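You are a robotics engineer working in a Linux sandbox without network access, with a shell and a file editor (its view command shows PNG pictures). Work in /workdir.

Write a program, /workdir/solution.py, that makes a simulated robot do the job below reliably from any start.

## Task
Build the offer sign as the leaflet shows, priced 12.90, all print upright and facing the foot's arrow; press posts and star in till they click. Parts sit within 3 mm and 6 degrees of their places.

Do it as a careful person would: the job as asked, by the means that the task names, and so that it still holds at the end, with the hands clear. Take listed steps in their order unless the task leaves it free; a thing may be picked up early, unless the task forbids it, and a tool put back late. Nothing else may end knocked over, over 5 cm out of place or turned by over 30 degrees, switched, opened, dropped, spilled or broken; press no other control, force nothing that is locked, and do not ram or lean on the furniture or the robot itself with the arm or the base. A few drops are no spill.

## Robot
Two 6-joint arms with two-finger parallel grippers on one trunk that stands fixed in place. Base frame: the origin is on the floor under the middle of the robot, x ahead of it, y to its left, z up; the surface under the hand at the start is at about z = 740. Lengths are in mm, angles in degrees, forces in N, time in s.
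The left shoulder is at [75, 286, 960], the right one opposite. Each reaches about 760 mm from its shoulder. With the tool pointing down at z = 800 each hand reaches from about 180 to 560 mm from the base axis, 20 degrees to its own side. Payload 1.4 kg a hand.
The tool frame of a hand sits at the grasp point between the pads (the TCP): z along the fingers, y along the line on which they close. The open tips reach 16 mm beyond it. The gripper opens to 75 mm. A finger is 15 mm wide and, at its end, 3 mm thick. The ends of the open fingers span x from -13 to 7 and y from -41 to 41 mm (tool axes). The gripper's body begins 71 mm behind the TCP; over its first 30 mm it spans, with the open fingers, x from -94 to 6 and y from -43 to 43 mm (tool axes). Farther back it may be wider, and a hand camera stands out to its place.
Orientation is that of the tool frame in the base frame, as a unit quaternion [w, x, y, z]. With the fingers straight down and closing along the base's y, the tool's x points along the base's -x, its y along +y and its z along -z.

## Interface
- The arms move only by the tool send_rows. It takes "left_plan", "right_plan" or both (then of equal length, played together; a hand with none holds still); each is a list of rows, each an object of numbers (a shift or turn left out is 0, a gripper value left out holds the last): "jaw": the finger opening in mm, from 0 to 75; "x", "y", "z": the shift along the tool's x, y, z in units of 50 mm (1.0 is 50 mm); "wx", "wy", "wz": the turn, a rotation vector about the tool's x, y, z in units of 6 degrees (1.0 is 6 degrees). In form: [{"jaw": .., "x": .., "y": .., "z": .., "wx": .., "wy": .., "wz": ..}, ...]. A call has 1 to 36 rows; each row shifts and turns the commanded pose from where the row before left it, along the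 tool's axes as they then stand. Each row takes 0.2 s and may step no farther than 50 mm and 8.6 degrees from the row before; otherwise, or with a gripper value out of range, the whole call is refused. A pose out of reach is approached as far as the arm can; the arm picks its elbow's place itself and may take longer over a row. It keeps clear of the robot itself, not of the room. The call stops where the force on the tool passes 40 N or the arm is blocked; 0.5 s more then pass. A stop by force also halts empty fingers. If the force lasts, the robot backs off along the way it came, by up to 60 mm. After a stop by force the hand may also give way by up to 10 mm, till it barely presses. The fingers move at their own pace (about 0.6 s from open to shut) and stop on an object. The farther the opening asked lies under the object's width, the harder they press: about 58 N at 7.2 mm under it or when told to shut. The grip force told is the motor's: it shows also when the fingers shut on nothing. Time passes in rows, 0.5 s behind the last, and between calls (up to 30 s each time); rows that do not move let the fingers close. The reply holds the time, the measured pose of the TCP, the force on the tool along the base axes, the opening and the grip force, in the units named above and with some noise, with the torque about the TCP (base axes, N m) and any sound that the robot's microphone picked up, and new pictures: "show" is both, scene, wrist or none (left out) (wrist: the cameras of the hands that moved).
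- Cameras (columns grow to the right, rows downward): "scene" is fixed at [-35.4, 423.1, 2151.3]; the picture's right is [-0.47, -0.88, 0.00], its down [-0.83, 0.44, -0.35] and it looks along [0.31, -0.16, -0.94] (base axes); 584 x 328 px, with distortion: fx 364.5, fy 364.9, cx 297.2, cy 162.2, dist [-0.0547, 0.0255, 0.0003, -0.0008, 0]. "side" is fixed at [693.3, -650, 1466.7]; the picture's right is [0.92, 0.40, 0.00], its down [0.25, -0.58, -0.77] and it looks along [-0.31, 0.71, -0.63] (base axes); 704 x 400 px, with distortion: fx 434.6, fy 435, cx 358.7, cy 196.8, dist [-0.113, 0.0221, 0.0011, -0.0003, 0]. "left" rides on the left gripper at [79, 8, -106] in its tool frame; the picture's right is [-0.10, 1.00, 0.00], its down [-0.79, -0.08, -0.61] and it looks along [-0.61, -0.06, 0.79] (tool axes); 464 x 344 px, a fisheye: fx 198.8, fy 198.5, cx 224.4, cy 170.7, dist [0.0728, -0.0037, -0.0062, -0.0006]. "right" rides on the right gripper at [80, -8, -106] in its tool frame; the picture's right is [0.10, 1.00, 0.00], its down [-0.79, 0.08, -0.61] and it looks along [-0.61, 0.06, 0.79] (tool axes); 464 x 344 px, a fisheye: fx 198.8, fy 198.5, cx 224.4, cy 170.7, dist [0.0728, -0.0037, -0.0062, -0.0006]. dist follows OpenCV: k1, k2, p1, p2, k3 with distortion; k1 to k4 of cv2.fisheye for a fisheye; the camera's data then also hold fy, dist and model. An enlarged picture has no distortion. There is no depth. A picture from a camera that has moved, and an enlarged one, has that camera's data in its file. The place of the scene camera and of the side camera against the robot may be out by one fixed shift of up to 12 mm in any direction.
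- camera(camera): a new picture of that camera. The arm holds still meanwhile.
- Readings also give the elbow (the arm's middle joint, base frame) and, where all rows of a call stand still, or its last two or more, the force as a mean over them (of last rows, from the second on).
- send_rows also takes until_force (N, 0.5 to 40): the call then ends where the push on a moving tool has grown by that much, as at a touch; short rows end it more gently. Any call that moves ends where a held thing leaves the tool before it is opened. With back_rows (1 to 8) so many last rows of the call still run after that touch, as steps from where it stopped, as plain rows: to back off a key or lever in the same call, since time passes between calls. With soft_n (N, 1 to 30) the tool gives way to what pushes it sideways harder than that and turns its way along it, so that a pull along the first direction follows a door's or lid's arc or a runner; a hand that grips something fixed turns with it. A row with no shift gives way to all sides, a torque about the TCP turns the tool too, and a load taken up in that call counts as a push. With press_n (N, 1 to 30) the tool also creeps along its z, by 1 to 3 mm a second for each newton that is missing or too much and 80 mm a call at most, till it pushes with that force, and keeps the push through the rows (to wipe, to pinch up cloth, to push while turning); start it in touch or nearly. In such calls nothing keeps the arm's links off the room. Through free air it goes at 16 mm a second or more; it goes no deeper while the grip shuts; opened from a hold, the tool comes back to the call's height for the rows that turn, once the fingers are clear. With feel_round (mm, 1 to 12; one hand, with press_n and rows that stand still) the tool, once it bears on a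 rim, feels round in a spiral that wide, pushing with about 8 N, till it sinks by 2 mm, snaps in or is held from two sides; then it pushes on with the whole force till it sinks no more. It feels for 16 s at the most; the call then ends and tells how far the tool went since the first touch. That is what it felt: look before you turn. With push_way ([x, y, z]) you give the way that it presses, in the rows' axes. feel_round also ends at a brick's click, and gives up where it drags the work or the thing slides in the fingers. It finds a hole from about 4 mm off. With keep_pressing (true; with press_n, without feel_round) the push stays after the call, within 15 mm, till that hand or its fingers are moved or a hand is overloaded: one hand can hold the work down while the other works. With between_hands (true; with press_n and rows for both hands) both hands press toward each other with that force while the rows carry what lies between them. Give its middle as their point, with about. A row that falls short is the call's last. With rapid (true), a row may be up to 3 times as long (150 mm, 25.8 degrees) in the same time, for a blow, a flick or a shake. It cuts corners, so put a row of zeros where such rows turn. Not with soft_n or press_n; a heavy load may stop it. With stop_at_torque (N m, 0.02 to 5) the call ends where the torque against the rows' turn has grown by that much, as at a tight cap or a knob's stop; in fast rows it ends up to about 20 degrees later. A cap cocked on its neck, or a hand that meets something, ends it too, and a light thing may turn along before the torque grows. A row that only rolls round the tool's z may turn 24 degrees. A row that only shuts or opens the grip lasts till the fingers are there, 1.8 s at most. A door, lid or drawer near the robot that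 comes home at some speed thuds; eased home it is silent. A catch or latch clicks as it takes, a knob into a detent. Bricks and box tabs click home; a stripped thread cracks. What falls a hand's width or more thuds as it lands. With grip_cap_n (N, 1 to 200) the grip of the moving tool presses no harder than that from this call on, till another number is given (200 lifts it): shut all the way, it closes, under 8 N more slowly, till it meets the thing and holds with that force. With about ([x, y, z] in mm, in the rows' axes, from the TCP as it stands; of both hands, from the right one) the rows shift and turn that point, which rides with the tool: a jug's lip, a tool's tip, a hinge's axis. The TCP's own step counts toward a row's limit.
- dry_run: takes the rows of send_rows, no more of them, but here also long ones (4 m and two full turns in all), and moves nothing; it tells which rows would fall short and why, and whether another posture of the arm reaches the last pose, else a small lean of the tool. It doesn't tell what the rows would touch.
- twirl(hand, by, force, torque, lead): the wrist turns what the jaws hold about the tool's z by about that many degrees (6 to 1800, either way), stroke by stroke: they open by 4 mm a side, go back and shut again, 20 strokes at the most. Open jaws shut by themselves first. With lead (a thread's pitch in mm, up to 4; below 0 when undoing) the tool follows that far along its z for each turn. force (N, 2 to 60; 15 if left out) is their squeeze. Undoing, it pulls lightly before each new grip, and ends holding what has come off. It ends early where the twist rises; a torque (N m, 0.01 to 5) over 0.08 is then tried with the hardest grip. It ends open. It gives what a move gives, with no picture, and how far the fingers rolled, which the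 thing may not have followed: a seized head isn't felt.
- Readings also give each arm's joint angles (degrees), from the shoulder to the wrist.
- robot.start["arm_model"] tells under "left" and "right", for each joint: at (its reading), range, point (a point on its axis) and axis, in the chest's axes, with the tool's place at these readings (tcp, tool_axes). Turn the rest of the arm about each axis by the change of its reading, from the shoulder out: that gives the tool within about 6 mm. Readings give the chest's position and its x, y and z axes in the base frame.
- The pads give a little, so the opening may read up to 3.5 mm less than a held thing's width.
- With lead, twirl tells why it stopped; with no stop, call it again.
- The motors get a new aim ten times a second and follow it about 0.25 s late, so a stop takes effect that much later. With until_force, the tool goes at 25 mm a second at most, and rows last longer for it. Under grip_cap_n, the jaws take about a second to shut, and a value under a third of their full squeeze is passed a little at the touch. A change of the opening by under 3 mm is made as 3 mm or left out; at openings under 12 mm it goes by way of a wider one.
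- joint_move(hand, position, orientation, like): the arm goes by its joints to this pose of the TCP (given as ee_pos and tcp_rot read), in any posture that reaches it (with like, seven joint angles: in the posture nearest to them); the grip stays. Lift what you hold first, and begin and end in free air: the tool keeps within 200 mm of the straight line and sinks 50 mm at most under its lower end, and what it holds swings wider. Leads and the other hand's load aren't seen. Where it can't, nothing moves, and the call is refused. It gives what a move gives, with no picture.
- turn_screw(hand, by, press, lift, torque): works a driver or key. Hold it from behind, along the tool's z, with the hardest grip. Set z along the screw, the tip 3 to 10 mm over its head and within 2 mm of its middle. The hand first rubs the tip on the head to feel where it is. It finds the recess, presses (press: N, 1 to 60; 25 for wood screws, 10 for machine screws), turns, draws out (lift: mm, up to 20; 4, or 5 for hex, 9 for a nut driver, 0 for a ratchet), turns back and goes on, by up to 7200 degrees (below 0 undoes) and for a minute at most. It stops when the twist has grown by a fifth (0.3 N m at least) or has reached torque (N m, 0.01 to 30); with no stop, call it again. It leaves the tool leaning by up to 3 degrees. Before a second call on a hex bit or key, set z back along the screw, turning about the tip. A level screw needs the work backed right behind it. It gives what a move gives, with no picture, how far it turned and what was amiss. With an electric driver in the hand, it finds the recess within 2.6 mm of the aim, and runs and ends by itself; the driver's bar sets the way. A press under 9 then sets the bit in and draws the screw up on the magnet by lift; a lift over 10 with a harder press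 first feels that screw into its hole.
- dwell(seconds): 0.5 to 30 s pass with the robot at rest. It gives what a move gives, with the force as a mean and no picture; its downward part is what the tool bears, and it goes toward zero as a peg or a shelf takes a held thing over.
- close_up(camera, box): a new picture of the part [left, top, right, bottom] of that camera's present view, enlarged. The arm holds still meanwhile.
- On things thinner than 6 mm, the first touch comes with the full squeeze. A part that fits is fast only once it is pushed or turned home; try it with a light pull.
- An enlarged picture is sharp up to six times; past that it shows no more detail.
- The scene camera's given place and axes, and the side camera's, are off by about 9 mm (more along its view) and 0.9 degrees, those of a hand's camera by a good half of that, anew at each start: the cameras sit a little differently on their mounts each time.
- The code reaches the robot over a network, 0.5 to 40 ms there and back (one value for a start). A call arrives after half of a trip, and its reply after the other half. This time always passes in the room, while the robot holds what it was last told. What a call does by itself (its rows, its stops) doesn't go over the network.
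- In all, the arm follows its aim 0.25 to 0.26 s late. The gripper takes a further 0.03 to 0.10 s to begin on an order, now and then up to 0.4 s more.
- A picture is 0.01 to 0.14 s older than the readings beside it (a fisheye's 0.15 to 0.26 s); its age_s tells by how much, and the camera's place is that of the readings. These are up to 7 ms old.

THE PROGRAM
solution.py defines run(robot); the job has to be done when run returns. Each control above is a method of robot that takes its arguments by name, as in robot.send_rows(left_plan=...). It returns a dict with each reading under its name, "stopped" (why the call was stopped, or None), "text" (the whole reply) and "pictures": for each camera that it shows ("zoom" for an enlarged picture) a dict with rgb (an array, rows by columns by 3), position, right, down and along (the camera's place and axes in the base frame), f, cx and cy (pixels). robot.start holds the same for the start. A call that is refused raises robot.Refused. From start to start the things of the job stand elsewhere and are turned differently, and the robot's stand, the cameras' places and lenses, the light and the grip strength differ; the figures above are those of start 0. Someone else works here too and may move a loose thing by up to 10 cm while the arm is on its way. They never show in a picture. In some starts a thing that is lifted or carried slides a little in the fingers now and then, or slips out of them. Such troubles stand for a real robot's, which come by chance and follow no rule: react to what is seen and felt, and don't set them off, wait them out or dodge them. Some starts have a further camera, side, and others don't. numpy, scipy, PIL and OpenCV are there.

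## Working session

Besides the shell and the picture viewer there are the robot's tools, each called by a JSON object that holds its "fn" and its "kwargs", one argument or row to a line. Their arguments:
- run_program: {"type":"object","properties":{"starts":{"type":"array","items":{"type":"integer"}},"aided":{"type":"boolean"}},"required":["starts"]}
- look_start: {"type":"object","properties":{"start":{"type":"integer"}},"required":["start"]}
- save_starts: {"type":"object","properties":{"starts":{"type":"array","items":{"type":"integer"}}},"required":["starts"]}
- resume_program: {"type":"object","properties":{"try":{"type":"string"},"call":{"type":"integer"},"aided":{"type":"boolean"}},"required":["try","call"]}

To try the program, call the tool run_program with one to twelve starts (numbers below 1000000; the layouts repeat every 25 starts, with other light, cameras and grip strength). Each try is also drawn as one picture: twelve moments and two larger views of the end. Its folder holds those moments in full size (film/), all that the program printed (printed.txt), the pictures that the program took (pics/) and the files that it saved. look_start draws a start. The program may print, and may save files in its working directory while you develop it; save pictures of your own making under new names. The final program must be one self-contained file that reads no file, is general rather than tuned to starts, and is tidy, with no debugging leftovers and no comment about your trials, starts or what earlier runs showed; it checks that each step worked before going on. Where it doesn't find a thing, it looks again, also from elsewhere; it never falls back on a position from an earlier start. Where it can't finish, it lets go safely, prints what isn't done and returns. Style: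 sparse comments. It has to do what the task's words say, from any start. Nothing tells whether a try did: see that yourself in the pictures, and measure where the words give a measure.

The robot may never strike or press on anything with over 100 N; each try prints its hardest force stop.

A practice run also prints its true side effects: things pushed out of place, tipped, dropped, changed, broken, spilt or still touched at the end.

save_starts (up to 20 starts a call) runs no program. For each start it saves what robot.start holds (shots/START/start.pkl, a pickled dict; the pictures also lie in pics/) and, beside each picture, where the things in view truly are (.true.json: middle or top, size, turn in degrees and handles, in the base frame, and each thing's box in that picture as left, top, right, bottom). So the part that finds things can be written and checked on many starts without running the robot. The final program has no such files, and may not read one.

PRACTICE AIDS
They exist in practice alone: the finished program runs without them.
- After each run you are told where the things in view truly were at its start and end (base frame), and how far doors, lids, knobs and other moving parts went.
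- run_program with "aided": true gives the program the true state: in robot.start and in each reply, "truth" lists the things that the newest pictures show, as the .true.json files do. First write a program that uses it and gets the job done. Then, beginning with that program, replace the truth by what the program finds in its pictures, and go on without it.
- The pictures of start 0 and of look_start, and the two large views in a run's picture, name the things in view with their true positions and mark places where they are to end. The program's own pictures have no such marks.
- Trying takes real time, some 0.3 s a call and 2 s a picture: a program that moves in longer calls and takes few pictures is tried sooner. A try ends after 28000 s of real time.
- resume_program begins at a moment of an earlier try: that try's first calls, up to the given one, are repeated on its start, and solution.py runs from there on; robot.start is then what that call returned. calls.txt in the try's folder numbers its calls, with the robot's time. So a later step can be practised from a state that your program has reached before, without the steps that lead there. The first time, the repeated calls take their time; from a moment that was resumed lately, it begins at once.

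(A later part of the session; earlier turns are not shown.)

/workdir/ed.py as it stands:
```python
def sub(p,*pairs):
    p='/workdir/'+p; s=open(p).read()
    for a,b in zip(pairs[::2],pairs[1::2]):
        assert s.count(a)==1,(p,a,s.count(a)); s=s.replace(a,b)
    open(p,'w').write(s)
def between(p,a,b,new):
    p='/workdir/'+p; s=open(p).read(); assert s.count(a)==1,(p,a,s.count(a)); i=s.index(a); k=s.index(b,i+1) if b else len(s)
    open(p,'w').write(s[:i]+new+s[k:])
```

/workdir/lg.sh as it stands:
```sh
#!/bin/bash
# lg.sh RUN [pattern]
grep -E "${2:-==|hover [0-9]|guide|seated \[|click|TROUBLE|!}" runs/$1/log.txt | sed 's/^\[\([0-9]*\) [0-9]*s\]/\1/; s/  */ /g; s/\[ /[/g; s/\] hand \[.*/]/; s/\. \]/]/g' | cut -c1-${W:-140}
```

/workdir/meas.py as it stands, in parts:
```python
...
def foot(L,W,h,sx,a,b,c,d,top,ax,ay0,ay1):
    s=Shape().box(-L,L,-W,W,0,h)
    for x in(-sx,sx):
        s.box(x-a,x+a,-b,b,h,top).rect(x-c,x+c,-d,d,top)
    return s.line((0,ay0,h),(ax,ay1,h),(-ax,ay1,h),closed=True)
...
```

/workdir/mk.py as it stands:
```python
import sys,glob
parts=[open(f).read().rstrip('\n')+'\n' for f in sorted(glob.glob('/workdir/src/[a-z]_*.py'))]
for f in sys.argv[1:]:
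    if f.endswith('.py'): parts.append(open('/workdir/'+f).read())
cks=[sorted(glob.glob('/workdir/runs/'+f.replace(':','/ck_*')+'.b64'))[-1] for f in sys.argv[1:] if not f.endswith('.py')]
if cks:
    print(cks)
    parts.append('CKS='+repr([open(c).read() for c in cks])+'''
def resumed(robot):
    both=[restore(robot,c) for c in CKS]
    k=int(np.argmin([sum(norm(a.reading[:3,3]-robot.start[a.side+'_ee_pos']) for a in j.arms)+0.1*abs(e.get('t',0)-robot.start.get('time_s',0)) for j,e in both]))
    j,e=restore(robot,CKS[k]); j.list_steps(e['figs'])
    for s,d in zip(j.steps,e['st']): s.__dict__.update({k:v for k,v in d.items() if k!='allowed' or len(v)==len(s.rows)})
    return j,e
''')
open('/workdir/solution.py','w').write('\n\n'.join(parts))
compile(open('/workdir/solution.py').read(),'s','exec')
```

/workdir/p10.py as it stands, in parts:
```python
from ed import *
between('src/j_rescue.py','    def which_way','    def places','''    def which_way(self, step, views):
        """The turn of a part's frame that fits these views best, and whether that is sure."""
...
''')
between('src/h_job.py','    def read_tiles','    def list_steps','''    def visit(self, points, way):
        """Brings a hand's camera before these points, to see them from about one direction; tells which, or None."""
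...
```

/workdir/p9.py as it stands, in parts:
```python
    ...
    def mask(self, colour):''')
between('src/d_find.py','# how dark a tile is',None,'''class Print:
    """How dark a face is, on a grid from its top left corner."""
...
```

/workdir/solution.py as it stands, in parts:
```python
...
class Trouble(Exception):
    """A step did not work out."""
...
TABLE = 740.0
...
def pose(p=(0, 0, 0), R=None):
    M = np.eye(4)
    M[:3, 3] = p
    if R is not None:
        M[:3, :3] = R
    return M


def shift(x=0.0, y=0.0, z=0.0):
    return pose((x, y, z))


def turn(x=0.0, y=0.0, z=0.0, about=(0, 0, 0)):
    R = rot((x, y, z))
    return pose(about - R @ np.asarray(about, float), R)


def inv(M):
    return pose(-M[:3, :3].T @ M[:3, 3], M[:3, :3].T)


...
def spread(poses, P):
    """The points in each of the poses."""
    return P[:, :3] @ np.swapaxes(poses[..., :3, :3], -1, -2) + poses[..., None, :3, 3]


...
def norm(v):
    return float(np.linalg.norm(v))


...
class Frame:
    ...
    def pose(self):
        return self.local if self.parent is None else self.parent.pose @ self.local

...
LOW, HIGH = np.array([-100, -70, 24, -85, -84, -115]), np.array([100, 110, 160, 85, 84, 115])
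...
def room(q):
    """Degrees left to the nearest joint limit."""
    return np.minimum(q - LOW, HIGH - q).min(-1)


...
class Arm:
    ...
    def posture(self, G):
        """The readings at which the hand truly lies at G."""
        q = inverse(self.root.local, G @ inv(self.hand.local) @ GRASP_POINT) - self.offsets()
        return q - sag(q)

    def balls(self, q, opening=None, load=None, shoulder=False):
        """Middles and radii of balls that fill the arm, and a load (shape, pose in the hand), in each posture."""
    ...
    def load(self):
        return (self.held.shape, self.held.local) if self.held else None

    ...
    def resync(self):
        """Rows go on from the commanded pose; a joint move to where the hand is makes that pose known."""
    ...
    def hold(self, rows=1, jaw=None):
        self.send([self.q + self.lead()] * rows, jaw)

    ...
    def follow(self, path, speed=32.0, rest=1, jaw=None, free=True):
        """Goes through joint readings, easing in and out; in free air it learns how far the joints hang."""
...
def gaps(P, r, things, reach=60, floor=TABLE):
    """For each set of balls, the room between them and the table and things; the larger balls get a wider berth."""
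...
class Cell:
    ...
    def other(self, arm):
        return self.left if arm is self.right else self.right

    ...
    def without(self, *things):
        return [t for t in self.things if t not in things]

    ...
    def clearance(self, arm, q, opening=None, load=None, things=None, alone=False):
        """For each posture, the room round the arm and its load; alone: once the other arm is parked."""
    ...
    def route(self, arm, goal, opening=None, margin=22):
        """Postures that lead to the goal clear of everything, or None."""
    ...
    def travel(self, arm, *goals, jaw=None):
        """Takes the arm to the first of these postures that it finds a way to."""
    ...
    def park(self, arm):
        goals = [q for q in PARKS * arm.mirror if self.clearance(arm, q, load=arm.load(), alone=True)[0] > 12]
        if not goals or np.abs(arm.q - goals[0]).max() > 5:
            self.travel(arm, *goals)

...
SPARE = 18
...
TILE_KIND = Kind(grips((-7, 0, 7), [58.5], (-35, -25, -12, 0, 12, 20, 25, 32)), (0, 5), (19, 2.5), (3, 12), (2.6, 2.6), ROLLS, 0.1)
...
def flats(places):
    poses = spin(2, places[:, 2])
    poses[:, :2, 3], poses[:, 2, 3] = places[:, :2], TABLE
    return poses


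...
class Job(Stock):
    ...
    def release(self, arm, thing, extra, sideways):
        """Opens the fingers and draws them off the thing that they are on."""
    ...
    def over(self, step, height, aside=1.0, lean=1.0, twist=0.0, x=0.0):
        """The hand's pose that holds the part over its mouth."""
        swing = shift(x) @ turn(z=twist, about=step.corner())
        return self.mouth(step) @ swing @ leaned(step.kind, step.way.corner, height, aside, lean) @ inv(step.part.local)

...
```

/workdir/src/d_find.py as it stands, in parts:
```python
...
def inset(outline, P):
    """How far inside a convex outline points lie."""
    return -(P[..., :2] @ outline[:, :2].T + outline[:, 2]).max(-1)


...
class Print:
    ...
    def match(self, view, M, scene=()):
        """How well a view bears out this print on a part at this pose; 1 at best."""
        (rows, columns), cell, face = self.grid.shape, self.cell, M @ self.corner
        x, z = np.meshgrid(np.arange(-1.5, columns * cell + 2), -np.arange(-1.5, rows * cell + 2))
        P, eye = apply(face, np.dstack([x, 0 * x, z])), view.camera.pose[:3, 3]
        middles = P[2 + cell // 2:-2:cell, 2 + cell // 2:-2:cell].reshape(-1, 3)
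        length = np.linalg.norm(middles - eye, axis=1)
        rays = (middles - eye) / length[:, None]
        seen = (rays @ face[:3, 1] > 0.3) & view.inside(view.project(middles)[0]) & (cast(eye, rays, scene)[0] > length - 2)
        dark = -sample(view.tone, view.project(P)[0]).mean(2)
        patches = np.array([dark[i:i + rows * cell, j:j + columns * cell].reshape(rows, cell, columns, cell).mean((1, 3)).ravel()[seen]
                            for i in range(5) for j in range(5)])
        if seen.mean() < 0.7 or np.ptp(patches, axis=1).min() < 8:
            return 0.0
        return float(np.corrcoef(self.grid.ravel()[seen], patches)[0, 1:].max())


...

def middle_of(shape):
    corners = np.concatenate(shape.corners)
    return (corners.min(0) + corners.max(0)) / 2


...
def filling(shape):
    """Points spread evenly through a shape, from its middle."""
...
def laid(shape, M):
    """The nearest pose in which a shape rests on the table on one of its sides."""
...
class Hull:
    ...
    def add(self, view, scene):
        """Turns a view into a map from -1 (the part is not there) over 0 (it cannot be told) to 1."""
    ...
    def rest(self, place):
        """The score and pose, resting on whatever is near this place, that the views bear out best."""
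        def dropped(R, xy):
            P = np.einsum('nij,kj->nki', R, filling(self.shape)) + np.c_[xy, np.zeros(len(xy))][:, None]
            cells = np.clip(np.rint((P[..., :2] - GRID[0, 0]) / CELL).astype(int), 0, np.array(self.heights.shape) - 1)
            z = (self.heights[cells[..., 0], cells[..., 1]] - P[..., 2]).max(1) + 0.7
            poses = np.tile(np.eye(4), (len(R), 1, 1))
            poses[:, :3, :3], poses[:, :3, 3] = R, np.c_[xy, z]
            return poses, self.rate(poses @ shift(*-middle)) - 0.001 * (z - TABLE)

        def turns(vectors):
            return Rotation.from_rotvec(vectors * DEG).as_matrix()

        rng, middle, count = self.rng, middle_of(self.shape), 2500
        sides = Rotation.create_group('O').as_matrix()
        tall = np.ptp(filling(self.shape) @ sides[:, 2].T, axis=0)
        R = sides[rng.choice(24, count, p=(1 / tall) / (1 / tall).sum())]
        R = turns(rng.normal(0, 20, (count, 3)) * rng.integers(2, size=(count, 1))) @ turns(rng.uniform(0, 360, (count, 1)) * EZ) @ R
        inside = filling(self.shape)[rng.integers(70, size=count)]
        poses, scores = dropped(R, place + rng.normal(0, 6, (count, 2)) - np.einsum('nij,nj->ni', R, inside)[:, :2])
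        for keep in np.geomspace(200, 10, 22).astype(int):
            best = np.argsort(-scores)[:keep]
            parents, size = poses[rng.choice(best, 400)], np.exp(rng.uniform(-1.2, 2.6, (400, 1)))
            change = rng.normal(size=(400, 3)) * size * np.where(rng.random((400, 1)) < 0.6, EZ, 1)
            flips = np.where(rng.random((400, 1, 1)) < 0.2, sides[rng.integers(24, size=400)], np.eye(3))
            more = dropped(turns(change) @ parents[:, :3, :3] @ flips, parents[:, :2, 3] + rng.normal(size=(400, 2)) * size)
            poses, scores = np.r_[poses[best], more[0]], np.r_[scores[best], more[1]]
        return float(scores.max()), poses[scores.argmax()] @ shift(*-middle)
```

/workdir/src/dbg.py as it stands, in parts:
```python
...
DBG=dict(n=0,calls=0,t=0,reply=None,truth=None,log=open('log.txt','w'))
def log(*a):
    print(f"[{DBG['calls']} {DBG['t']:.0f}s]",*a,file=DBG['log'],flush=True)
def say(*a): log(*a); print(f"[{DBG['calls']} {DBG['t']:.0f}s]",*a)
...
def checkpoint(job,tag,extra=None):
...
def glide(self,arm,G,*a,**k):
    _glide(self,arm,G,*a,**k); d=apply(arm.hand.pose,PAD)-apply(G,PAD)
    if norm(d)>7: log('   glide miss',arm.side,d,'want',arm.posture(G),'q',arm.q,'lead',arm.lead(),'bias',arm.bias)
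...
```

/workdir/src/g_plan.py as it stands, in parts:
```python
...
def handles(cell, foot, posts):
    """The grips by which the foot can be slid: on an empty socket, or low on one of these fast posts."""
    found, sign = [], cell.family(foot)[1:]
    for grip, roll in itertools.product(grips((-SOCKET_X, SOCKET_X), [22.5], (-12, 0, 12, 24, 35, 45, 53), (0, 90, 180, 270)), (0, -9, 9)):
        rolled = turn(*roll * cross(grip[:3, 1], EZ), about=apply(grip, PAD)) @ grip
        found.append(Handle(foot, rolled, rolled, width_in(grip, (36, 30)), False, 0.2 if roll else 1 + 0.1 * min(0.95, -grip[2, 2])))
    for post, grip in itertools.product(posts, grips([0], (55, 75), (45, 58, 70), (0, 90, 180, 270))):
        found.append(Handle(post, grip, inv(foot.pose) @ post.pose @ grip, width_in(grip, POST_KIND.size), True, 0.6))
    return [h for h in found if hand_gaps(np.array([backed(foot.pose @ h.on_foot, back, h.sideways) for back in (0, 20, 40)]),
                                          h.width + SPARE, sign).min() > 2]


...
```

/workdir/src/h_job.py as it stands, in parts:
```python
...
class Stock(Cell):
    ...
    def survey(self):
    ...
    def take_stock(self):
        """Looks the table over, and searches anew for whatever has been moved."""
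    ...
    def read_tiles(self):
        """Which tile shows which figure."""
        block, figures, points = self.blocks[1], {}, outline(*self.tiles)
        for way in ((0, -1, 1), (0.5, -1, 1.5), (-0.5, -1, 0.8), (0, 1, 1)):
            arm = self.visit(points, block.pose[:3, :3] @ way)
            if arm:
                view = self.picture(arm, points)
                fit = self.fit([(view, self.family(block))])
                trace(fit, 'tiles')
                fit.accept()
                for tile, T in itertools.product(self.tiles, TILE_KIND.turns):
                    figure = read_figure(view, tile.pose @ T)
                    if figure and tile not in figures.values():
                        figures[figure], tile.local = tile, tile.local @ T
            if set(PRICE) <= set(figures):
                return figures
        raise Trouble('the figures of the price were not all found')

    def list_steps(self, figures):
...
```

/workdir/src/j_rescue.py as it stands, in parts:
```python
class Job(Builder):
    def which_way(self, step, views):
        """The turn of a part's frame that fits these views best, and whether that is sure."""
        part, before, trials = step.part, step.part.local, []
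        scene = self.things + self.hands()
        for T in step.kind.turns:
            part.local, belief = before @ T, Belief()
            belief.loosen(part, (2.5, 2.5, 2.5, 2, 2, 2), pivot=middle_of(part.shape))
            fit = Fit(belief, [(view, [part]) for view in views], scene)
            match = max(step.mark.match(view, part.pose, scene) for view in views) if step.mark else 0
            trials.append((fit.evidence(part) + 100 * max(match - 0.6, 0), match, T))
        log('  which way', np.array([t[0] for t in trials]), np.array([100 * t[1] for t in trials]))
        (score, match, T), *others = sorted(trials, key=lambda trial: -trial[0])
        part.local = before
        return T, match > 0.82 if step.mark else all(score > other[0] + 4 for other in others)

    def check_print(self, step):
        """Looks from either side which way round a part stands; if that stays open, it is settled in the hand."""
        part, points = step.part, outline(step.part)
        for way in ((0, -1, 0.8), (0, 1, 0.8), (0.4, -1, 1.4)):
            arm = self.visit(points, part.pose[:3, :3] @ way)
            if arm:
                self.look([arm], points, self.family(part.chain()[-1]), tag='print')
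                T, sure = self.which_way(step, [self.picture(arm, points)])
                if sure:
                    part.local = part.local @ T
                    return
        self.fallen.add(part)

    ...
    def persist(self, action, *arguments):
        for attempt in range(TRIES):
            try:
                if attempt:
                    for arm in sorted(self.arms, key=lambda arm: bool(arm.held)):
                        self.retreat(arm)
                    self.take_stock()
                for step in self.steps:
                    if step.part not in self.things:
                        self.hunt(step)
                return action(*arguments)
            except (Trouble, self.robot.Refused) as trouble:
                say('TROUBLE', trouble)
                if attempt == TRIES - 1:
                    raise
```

```bash
cd /workdir; cat > p11.py <<'EOF'
from ed import *
sub('src/h_job.py','itertools.product(self.tiles, TILE_KIND.turns)','itertools.product(self.tiles, (np.eye(4), turn(z=180)))')
sub('src/d_find.py','if seen.mean() < 0.7 or','if seen.mean() < 0.5 or',
 '''        sides = Rotation.create_group('O').as_matrix()
        tall = np.ptp(filling(self.shape) @ sides[:, 2].T, axis=0)
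        R = sides[''','''        tall = np.ptp(filling(self.shape) @ SIDES[:, 2].T, axis=0)
        R = SIDES[''','sides[rng.integers(24, size=400)]','SIDES[rng.integers(24, size=400)]',
 '''def middle_of(shape):''','''SIDES = Rotation.create_group('O').as_matrix()


def middle_of(shape):''')
sub('src/j_rescue.py','((0, -1, 0.8), (0, 1, 0.8), (0.4, -1, 1.4))','((0, -1, 1.2), (0, 1, 1.2), (0.4, -1, 0.8))')
open('/workdir/src/j_rescue.py','a').write('''
    def put_down(self, arm):
        """Sets what a hand holds on a free piece of the table, as low as it can lie."""
        part, count = arm.held, 4000
        sides = np.array([laid(part.shape, pose(R=R)) for R in SIDES])[self.rng.integers(24, size=count)]
        places = flats(self.rng.uniform((250, -400, 0), (650, 450, 360), (count, 3))) @ shift(z=-TABLE) @ sides
        q = arm.posture(np.stack([shift(z=z) @ places @ inv(part.local) for z in (2, 30)], axis=1))
        fit = (room(q).min(1) > 3) & (inset(self.table, places[:, :3, 3]) > 120)
        places, q = places[fit], q[fit]
        merit = gaps(*arm.balls(q[:, 0], load=arm.load()), self.without(part), 30, 0) - 0.1 * spread(places, middle_of(part.shape)[None])[:, 0, 2]
        best = np.argmax(merit + 5 * np.minimum(self.clearance(arm, q[:, 0], alone=True), 3))
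        self.park(self.other(arm))
        self.travel(arm, q[best, 1])
        self.glide(arm, shift(z=-2) @ places[best] @ inv(part.local), 6, free=False, rest=3)
        self.release(arm, part, SPARE, True)
        self.fallen.add(part)

    def build(self):
        self.persist(self.survey)
        self.list_steps(self.persist(self.read_tiles))
        for step in self.steps:
            if step.mark and step.kind is not TILE_KIND:
                self.persist(self.check_print, step)
        self.persist(self.take_stock)
        self.persist(self.place_foot)
        for step in self.steps:
            self.persist(self.do, step)

    def withdraw(self):
        """Leaves both hands empty and clear of the work."""
        for action, arm in itertools.product((self.retreat, self.put_down, self.park), self.arms):
            try:
                if arm.held or action != self.put_down:
                    action(arm)
            except (Trouble, self.robot.Refused) as trouble:
                print('While leaving off:', trouble)
''')
EOF
python3 p11.py
cat > ex/e7.py <<'EOF'
FEET={0:(600,-85),1:(463,50),2:(467,113),3:(529,158),4:(549,43),5:(340,16),6:(546,-121),7:(535,142),8:(487,-2),9:(540,65),10:(545,202),11:(421,118),12:(723,-119)}
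DROPS={0:[0,4,8],1:[1,5,9],2:[2,6,10],4:[3,7,0],5:[4,8,1],6:[9,2,5],7:[10,3,6],8:[3,9,4],10:[1,2,10],11:[0,8,7]}
_insert=Job.insert
def insert(self,step):
    k=self.steps.index(step)
    if k in DBG.get('drops',[]):
        DBG['drops'].remove(k); arm,(x,height)=step.way.arm,step.lane[0]
        arm.resync(); path=self.route(arm,np.clip(arm.posture(self.over(step,height,x=x)),LOW-2,HIGH+2),margin=10)
        Q=np.vstack([arm.q,path]); Q=np.concatenate([np.linspace(a,b,2+int(np.abs(b-a).max())) for a,b in zip(Q,Q[1:])])
        rng=np.random.default_rng(int(DBG['t'])); n=int(len(Q)*rng.uniform(0.2,0.75))
        arm.follow(Q[1:n+2],rest=2); say('DROP',step.part.name,arm.hand.pose[:3,3])
        arm.hold(3,jaw=arm.opening+8); arm.hold(4); arm.hold(3,jaw=0)
        raise Trouble('dropped on purpose')
    return _insert(self,step)
Job.insert=insert
def run(robot):
    j=None
    try:
        if 'CKS' in globals():
            j,e=resumed(robot); j.figures=e['figs']
        else:
            j=Job(robot); j.survey(); j.figures=j.persist(j.read_tiles); j.list_steps(j.figures)
            s=min(FEET,key=lambda s:norm(j.foot.pose[:2,3]-FEET[s])); DBG['drops']=DROPS.get(s,[])
            for st in j.steps:
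                if st.mark and st.kind is not TILE_KIND: j.persist(j.check_print,st)
            log('unsure',[p.name for p in j.fallen]); j.fallen.clear()
            checkpoint(j,'survey',dict(figs=j.figures))
        if not getattr(j,'placed',0): j.take_stock(); j.persist(j.place_foot); j.placed=1
        for k,st in enumerate(j.steps):
            if not st.done: checkpoint(j,'step%d'%k,dict(figs=j.figures)); j.persist(j.do,st)
        say('DONE')
    except (Trouble,robot.Refused) as e: say('GAVE UP',e)
    except Exception: say(traceback.format_exc()[-400:])
    try: j.withdraw()
    except Exception: say(traceback.format_exc()[-400:])
EOF
sed -i "s/say('TROUBLE', trouble)/log('TROUBLE', trouble)/" src/j_rescue.py
python3 mk.py src/dbg.py ex/e7.py; python3 -m pyflakes solution.py 2>/dev/null | head
```

```text
(no output)
```

{"fn": "run_program", "kwargs": {
  "starts": [1,2,3,6,8,12],
  "aided": true
}}

```text
start 1: the program ran to its end; ended at 150 s after 76 calls; force stops 0; side effects: none; picture: runs/038_start1/film.png
truly, at the start (base frame, mm): sign foot middle [463.0, 50.0, 757.0], turned 78.0 degrees; name slat middle [522.0, 376.0, 769.0], turned -77.0 degrees; header slat middle [575.0, 389.0, 769.0], turned -77.0 degrees; price cassette middle [359.0, 323.0, 778.0], turned -77.0 degrees; figure nine tile middle [477.0, -215.0, 780.0], turned -87.0 degrees; figure one tile middle [484.0, -355.0, 780.0], turned -87.0 degrees; figure zero tile middle [541.0, -212.0, 780.0], turned -87.0 degrees; figure two tile middle [544.0, -281.0, 780.0], turned -87.0 degrees; top rail middle [314.0, 8.0, 749.0], turned -104.0 degrees; sign post middle [703.0, -273.0, 846.0], turned -127.0 degrees; sign post middle [751.0, -208.0, 846.0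], turned -127.0 degrees; sale star middle [468.0, 363.0, 788.0], turned -77.0 degrees; figure five tile middle [481.0, -285.0, 780.0], turned -87.0 degrees; tile block middle [513.0, -283.0, 751.0], turned -87.0 degrees; figure seven tile middle [548.0, -351.0, 780.0], turned -87.0 degrees; slat block middle [522.0, 376.0, 750.0], turned -77.0 degrees
truly, at the end (base frame, mm): sign foot middle [463.0, 50.0, 757.0], turned 78.0 degrees; name slat middle [522.0, 376.0, 769.0], turned -77.0 degrees; header slat middle [575.0, 389.0, 769.0], turned -77.0 degrees; price cassette middle [359.0, 323.0, 778.0], turned -77.0 degrees; figure nine tile middle [477.0, -215.0, 780.0], turned -87.0 degrees; figure one tile middle [484.0, -355.0, 780.0], turned -87.0 degrees; figure zero tile middle [541.0, -212.0, 780.0], turned -87.0 degrees; figure two tile middle [544.0, -281.0, 780.0], turned -87.0 degrees; top rail middle [314.0, 8.0, 749.0], turned -104.0 degrees; sign post middle [703.0, -273.0, 846.0], turned -127.0 degrees; sign post middle [751.0, -208.0, 846.0], turned -127.0 degrees; sale star middle [468.0, 363.0, 788.0], turned -77.0 degrees
[72 146s]  min(0.95, -grip[2, 2])))
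                                              ~~~~~~~~^^^^^^^^^^^^^^^^
  File "solution.py", line 1371, in width_in
    return float(np.round(np.abs(grip[:3, 1]) @ size))
                          ~~~~~~~~~~~~~~~~~~~~^~~~~~
ValueError: matmul: Input operand 1 has a mismatch in its core dimension 0, with gufunc signature (n?,k),(k,m?)->(n?,m?) (size 2 is different from 3)

start 2: the program ran to its end; ended at 132 s after 67 calls; force stops 0; side effects: none; picture: runs/038_start2/film.png
truly, at the start (base frame, mm): sign foot middle [467.0, 113.0, 757.0], turned 90.0 degrees; name slat middle [504.0, 426.0, 769.0], turned -100.0 degrees; header slat middle [558.0, 416.0, 769.0], turned -100.0 degrees; price cassette middle [357.0, 371.0, 778.0], turned -90.0 degrees; figure nine tile middle [443.0, -175.0, 780.0], turned -77.0 degrees; figure one tile middle [475.0, -311.0, 780.0], turned -77.0 degrees; figure zero tile middle [505.0, -160.0, 780.0], turned -77.0 degrees; figure two tile middle [521.0, -228.0, 780.0], turned -77.0 degrees; top rail middle [331.0, 98.0, 749.0], turned 79.0 degrees; sign post middle [669.0, -281.0, 846.0], turned -89.0 degrees; sign post middle [668.0, -201.0, 846.0], turned -89.0 degrees; sale star middle [449.0, 435.0, 788.0], turned -100.0 degrees; end cap middle [349.0, -632.0, 751.0], turned -178.0 degrees; end cap middle [409.0, -632.0, 751.0], turned -178.0 degrees; figure five tile middle [459.0, -243.0, 780.0], turned -77.0 degrees; figure seven tile middle [537.0, -296.0, 780.0], turned -77.0 degrees
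truly, at the end (base frame, mm): sign foot middle [467.0, 113.0, 757.0], turned 90.0 degrees; name slat middle [504.0, 426.0, 769.0], turned -100.0 degrees; header slat middle [558.0, 416.0, 769.0], turned -100.0 degrees; price cassette middle [357.0, 371.0, 778.0], turned -90.0 degrees; figure nine tile middle [443.0, -175.0, 780.0], turned -77.0 degrees; figure one tile middle [475.0, -311.0, 780.0], turned -77.0 degrees; figure zero tile middle [505.0, -160.0, 780.0], turned -77.0 degrees; figure two tile middle [521.0, -228.0, 780.0], turned -77.0 degrees; top rail middle [331.0, 98.0, 749.0], turned 79.0 degrees; sign post middle [669.0, -281.0, 846.0], turned -89.0 degrees; sign post middle [668.0, -201.0, 846.0], turned -89.0 degrees; sale star middle [449.0, 435.0, 788.0], turned -100.0 degrees
[63 127s]  min(0.95, -grip[2, 2])))
                                              ~~~~~~~~^^^^^^^^^^^^^^^^
  File "solution.py", line 1371, in width_in
    return float(np.round(np.abs(grip[:3, 1]) @ size))
                          ~~~~~~~~~~~~~~~~~~~~^~~~~~
ValueError: matmul: Input operand 1 has a mismatch in its core dimension 0, with gufunc signature (n?,k),(k,m?)->(n?,m?) (size 2 is different from 3)

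start 3: the program ran to its end; ended at 161 s after 79 calls; force stops 0; side effects: none; picture: runs/038_start3/film.png
truly, at the start (base frame, mm): sign foot middle [529.0, 158.0, 757.0], turned -24.0 degrees; name slat middle [547.0, 434.0, 769.0], turned -70.0 degrees; header slat middle [598.0, 452.0, 769.0], turned -70.0 degrees; price cassette middle [378.0, 407.0, 778.0], turned -76.0 degrees; figure nine tile middle [400.0, -184.0, 780.0], turned -79.0 degrees; figure one tile middle [427.0, -322.0, 780.0], turned -79.0 degrees; figure zero tile middle [463.0, -172.0, 780.0], turned -79.0 degrees; figure two tile middle [476.0, -241.0, 780.0], turned -79.0 degrees; top rail middle [637.0, -144.0, 749.0], turned -106.0 degrees; sign post middle [737.0, -314.0, 846.0], turned -99.0 degrees; sign post middle [749.0, -235.0, 846.0], turned -99.0 degrees; sale star middle [495.0, 415.0, 788.0], turned -70.0 degrees; figure five tile middle [413.0, -253.0, 780.0], turned -79.0 degrees; tile block middle [445.0, -247.0, 751.0], turned -79.0 degrees; figure seven tile middle [490.0, -309.0, 780.0], turned -79.0 degrees
truly, at the end (base frame, mm): sign foot middle [529.0, 158.0, 757.0], turned -24.0 degrees; name slat middle [547.0, 434.0, 769.0], turned -70.0 degrees; header slat middle [598.0, 452.0, 769.0], turned -70.0 degrees; price cassette middle [378.0, 407.0, 778.0], turned -76.0 degrees; figure nine tile middle [400.0, -184.0, 780.0], turned -79.0 degrees; figure one tile middle [427.0, -322.0, 780.0], turned -79.0 degrees; figure zero tile middle [463.0, -172.0, 780.0], turned -79.0 degrees; figure two tile middle [476.0, -241.0, 780.0], turned -79.0 degrees; top rail middle [637.0, -144.0, 749.0], turned -106.0 degrees; sign post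 middle [737.0, -314.0, 846.0], turned -99.0 degrees; sign post middle [749.0, -235.0, 846.0], turned -99.0 degrees; sale star middle [495.0, 415.0, 788.0], turned -70.0 degrees
[75 156s]  min(0.95, -grip[2, 2])))
                                              ~~~~~~~~^^^^^^^^^^^^^^^^
  File "solution.py", line 1371, in width_in
    return float(np.round(np.abs(grip[:3, 1]) @ size))
                          ~~~~~~~~~~~~~~~~~~~~^~~~~~
ValueError: matmul: Input operand 1 has a mismatch in its core dimension 0, with gufunc signature (n?,k),(k,m?)->(n?,m?) (size 2 is different from 3)

start 6: the program ran to its end; ended at 136 s after 69 calls; force stops 0; side effects: none; picture: runs/038_start6/film.png
truly, at the start (base frame, mm): sign foot middle [546.0, -121.0, 757.0], turned 163.0 degrees; name slat middle [554.0, 270.0, 769.0], turned -94.0 degrees; header slat middle [609.0, 267.0, 769.0], turned -94.0 degrees; price cassette middle [436.0, 280.0, 778.0], turned -95.0 degrees; figure nine tile middle [425.0, -261.0, 780.0], turned -92.0 degrees; figure one tile middle [419.0, -401.0, 780.0], turned -92.0 degrees; figure zero tile middle [488.0, -264.0, 780.0], turned -92.0 degrees; figure two tile middle [485.0, -334.0, 780.0], turned -92.0 degrees; top rail middle [526.0, 63.0, 749.0], turned 8.0 degrees; sign post middle [643.0, -470.0, 846.0], turned -129.0 degrees; sign post middle [693.0, -408.0, 846.0], turned -129.0 degrees; sale star middle [499.0, 274.0, 788.0], turned -94.0 degrees; figure five tile middle [422.0, -331.0, 780.0], turned -92.0 degrees; figure seven tile middle [482.0, -404.0, 780.0], turned -92.0 degrees; slat block middle [554.0, 270.0, 750.0], turned -94.0 degrees; tile block middle [454.0, -332.0, 751.0], turned -92.0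 degrees
truly, at the end (base frame, mm): sign foot middle [546.0, -121.0, 757.0], turned 163.0 degrees; name slat middle [554.0, 270.0, 769.0], turned -94.0 degrees; header slat middle [609.0, 267.0, 769.0], turned -94.0 degrees; price cassette middle [436.0, 280.0, 778.0], turned -95.0 degrees; figure nine tile middle [425.0, -261.0, 780.0], turned -92.0 degrees; figure one tile middle [419.0, -401.0, 780.0], turned -92.0 degrees; figure zero tile middle [488.0, -264.0, 780.0], turned -92.0 degrees; figure two tile middle [485.0, -334.0, 780.0], turned -92.0 degrees; top rail middle [526.0, 63.0, 749.0], turned 8.0 degrees; sign post middle [643.0, -470.0, 846.0], turned -129.0 degrees; sign post middle [693.0, -408.0, 846.0], turned -129.0 degrees; sale star middle [499.0, 274.0, 788.0], turned -94.0 degrees
[65 131s]  min(0.95, -grip[2, 2])))
                                              ~~~~~~~~^^^^^^^^^^^^^^^^
  File "solution.py", line 1371, in width_in
    return float(np.round(np.abs(grip[:3, 1]) @ size))
                          ~~~~~~~~~~~~~~~~~~~~^~~~~~
ValueError: matmul: Input operand 1 has a mismatch in its core dimension 0, with gufunc signature (n?,k),(k,m?)->(n?,m?) (size 2 is different from 3)

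start 8: the program ran to its end; ended at 145 s after 78 calls; force stops 0; side effects: none; picture: runs/038_start8/film.png
truly, at the start (base frame, mm): sign foot middle [487.0, -2.0, 757.0], turned 169.0 degrees; name slat middle [461.0, 335.0, 769.0], turned -84.0 degrees; header slat middle [515.0, 341.0, 769.0], turned -84.0 degrees; price cassette middle [346.0, 300.0, 778.0], turned -89.0 degrees; figure nine tile middle [342.0, -193.0, 780.0], turned -101.0 degrees; figure one tile middle [315.0, -331.0, 780.0], turned -101.0 degrees; figure zero tile middle [405.0, -205.0, 780.0], turned -101.0 degrees; figure two tile middle [391.0, -274.0, 780.0], turned -101.0 degrees; top rail middle [281.0, 301.0, 749.0], turned 95.0 degrees; sign post middle [568.0, -335.0, 846.0], turned -90.0 degrees; sign post middle [568.0, -255.0, 846.0], turned -90.0 degrees; sale star middle [406.0, 329.0, 788.0], turned -84.0 degrees; figure five tile middle [329.0, -262.0, 780.0], turned -101.0 degrees; tile block middle [360.0, -268.0, 751.0], turned -101.0 degrees; figure seven tile middle [378.0, -343.0, 780.0], turned -101.0 degrees; post block middle [568.0, -295.0, 757.0], turned -90.0 degrees
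truly, at the end (base frame, mm): sign foot middle [487.0, -2.0, 757.0], turned 169.0 degrees; name slat middle [461.0, 335.0, 769.0], turned -84.0 degrees; header slat middle [515.0, 341.0, 769.0], turned -84.0 degrees; price cassette middle [346.0, 300.0, 778.0], turned -89.0 degrees; figure nine tile middle [342.0, -193.0, 780.0], turned -101.0 degrees; figure one tile middle [315.0, -331.0, 780.0], turned -101.0 degrees; figure zero tile middle [405.0, -205.0, 780.0], turned -101.0 degrees; figure two tile middle [391.0, -274.0, 780.0], turned -101.0 degrees; top rail middle [281.0, 301.0, 749.0], turned 95.0 degrees; sign post middle [568.0, -335.0, 846.0], turned -90.0 degrees; sign post middle [568.0, -255.0, 846.0], turned -90.0 degrees; sale star middle [406.0, 329.0, 788.0], turned -84.0 degrees
[74 140s]  min(0.95, -grip[2, 2])))
                                              ~~~~~~~~^^^^^^^^^^^^^^^^
  File "solution.py", line 1371, in width_in
    return float(np.round(np.abs(grip[:3, 1]) @ size))
                          ~~~~~~~~~~~~~~~~~~~~^~~~~~
ValueError: matmul: Input operand 1 has a mismatch in its core dimension 0, with gufunc signature (n?,k),(k,m?)->(n?,m?) (size 2 is different from 3)

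start 12: the program ran to its end; ended at 135 s after 67 calls; force stops 0; side effects: none; picture: runs/038_start12/film.png
truly, at the start (base frame, mm): sign foot middle [723.0, -119.0, 757.0], turned 173.0 degrees; name slat middle [495.0, 272.0, 769.0], turned -85.0 degrees; header slat middle [550.0, 278.0, 769.0], turned -85.0 degrees; price cassette middle [376.0, 324.0, 778.0], turned -95.0 degrees; figure nine tile middle [385.0, -121.0, 780.0], turned -89.0 degrees; figure one tile middle [388.0, -261.0, 780.0], turned -89.0 degrees; figure zero tile middle [449.0, -120.0, 780.0], turned -89.0 degrees; figure two tile middle [450.0, -190.0, 780.0], turned -89.0 degrees; top rail middle [399.0, 44.0, 749.0], turned 173.0 degrees; sign post middle [590.0, -434.0, 846.0], turned -64.0 degrees; sign post middle [555.0, -362.0, 846.0], turned -64.0 degrees; sale star middle [441.0, 267.0, 788.0], turned -85.0 degrees; figure five tile middle [386.0, -191.0, 780.0], turned -89.0 degrees; tile block middle [418.0, -191.0, 751.0], turned -89.0 degrees; figure seven tile middle [452.0, -260.0, 780.0], turned -89.0 degrees; slat block middle [495.0, 272.0, 750.0], turned -85.0 degrees
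truly, at the end (base frame, mm): sign foot middle [723.0, -119.0, 757.0], turned 173.0 degrees; name slat middle [495.0, 272.0, 769.0], turned -85.0 degrees; header slat middle [550.0, 278.0, 769.0], turned -85.0 degrees; price cassette middle [376.0, 324.0, 778.0], turned -95.0 degrees; figure nine tile middle [385.0, -121.0, 780.0], turned -89.0 degrees; figure one tile middle [388.0, -261.0, 780.0], turned -89.0 degrees; figure zero tile middle [449.0, -120.0, 780.0], turned -89.0 degrees; figure two tile middle [450.0, -190.0, 780.0], turned -89.0 degrees; top rail middle [399.0, 44.0, 749.0], turned 173.0 degrees; sign post middle [590.0, -434.0, 846.0], turned -64.0 degrees; sign post middle [555.0, -362.0, 846.0], turned -64.0 degrees; sale star middle [441.0, 267.0, 788.0], turned -85.0 degrees
[63 131s]  min(0.95, -grip[2, 2])))
                                              ~~~~~~~~^^^^^^^^^^^^^^^^
  File "solution.py", line 1371, in width_in
    return float(np.round(np.abs(grip[:3, 1]) @ size))
                          ~~~~~~~~~~~~~~~~~~~~^~~~~~
ValueError: matmul: Input operand 1 has a mismatch in its core dimension 0, with gufunc signature (n?,k),(k,m?)->(n?,m?) (size 2 is different from 3)
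```

```bash
cd /workdir; sed -i 's/width_in(grip, (36, 30))/width_in(grip, (36, 30, 0))/' src/g_plan.py; for s in 1 2 3 6 8 12; do echo S$s; W=110 ./lg.sh 038_start$s 'which way|unsure|TROUBLE'; done; cat ck.py; cat t2.py | head -20
```

```text
S1
46 which way [16.8 12.3 12.3 12.3] [64.5 0. 22.6 0]
50 which way [8.5 8.5 8.5 8.5] [0. 0. 0. 0.]
54 which way [43.2 13.7 13.7 13.7] [89.5 0. 6.2 0]
58 which way [92.1 52.2] [99.9 0]
62 which way [40.1 13. 18.4 13] [87.1 0. 65.4 0]
66 which way [74.8 -6.7 19.9 -3.7] [99. 0. 0. 0.]
66 unsure []
S2
46 which way [35.3 8.4 8.4 8.4] [86.9 0. 3.4 0]
50 which way [98.1 59] [99.1 0]
54 which way [44.9 12.4 18. 12.4] [92.5 0. 65.6 0]
58 which way [70.9 -6.6 17.9 -5.5] [99.4 0. 0. 0]
58 unsure []
S3
46 which way [16.7 9.5 9.5 9.5] [67.1 0. 21.7 0]
50 which way [4.4 4.4 4.4 4.4] [0. 0. 0. 0.]
54 which way [35.3 12.2 12.2 12.2] [83. 0. 3.9 0]
58 which way [98.2 59.7] [98.5 0]
62 which way [42. 11.1 16.8 11.1] [90.9 0. 65.7 0]
69 which way [68.2 -7.6 15.4 -8.5] [97. 22.2 0. 0]
69 unsure []
S6
47 which way [40.8 12.9 12.9 12.9] [87.9 0. 1.2 0]
51 which way [92.6 52.9] [99.7 0]
55 which way [45.5 11.3 16. 11.3] [94.2 0. 64.7 0]
59 which way [71.1 -7. 17.7 -6] [97.8 0. 0. 0]
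59 unsure []
S8
49 which way [18.2 10.2 10.2 10.2] [68. 0. 23.7 0]
53 which way [4.9 4.9 4.7 4.9] [0. 29.5 0. 9.4]
57 which way [13. 13.1 13. 13.1] [0. 0. 0. 0.]
61 which way [92.5 52.9] [99.7 0]
65 which way [39.4 10.3 15.1 10.3] [89.1 0. 64.8 0]
69 which way [57.2 -3.1 9.9 7.2] [98.7 0. 0. 0]
69 unsure ['name slat']
S12
46 which way [37.5 11.1 11.2 11.2] [86.4 0. 4.7 0]
50 which way [96.3 56.6] [99.7 0]
54 which way [43.3 13.3 20.7 13.3] [90. 0. 67.4 0]
58 which way [68.6 -2.7 18.4 -2.8] [98.1 0. 0. 0]
58 unsure []
from dev import *
import io,base64,zlib,types
def load(path):
    G={k:v for k,v in globals().items()}; G.update(robot=None,F0=FINGERS[0],F1=FINGERS[1],L0=LIMBS[0],L1=LIMBS[1],L2=LIMBS[2])
    class U(pickle.Unpickler):
        def persistent_load(s,k): return np.zeros([int(v) for v in k.split()[1:]]+[3],np.uint8) if k.startswith('rgb ') else G[k]
    return U(io.BytesIO(zlib.decompress(base64.b64decode(open(glob.glob(path)[-1]).read())))).load()
from mock import *
for s in map(int,sys.argv[1:]):
    t0=time.time(); j=mock(s); t1=time.time(); things=j.without(j.foot,j.rail); O=Outlook(j,[j.rail]); H=handles(j,j.foot,[]); path=O.better_path(H,things); t2=time.time()
    out=[]; F=j.foot.pose if path is None else path[-1]
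    while path is not None:
        a,g,n=best_stroke(j,path,H,things); out.append((a.side[0],int(n))); path=path[n-2:] if n<len(path) else None
    L=O.total(O.exact,F[None],np.zeros(1))
    W=[st.best(j,F,*O.offers(st)) for st in j.steps]
    print(s,planar(j.foot.pose).round(),'->',planar(F).round(),'L%.0f'%L[0],out,'t %.0f %.0f'%(t1-t0,t2-t1),' | '.join(show(j,st,w) for st,w in zip(j.steps,W) if not w or w.merit<16 or st.sideways),flush=True)
```

```bash
cd /workdir; python3 - <<'EOF'
from ed import *
sub('src/j_rescue.py',"return T, match > 0.82 if step.mark else all(score > other[0] + 4 for other in others)",
"return T, all(match > max(other[1] + 0.15, 0.55) if step.mark else score > other[0] + 4 for other in others)")
EOF
python3 mk.py src/dbg.py ex/e7.py; timeout 300 python3 t2.py 1 2>&1 | tail -3 | cut -c1-200; python3 mk.py src/dbg.py ex/e7.py
```

```text
1 [463.  50.  78.] -> [382.  50. 130.] L4 [('l', 18)] t 4 12 post r m20 x0 z145 y90 p82 r0 s0 | post r m22 x0 z95 y180 p70 r0 s0
```

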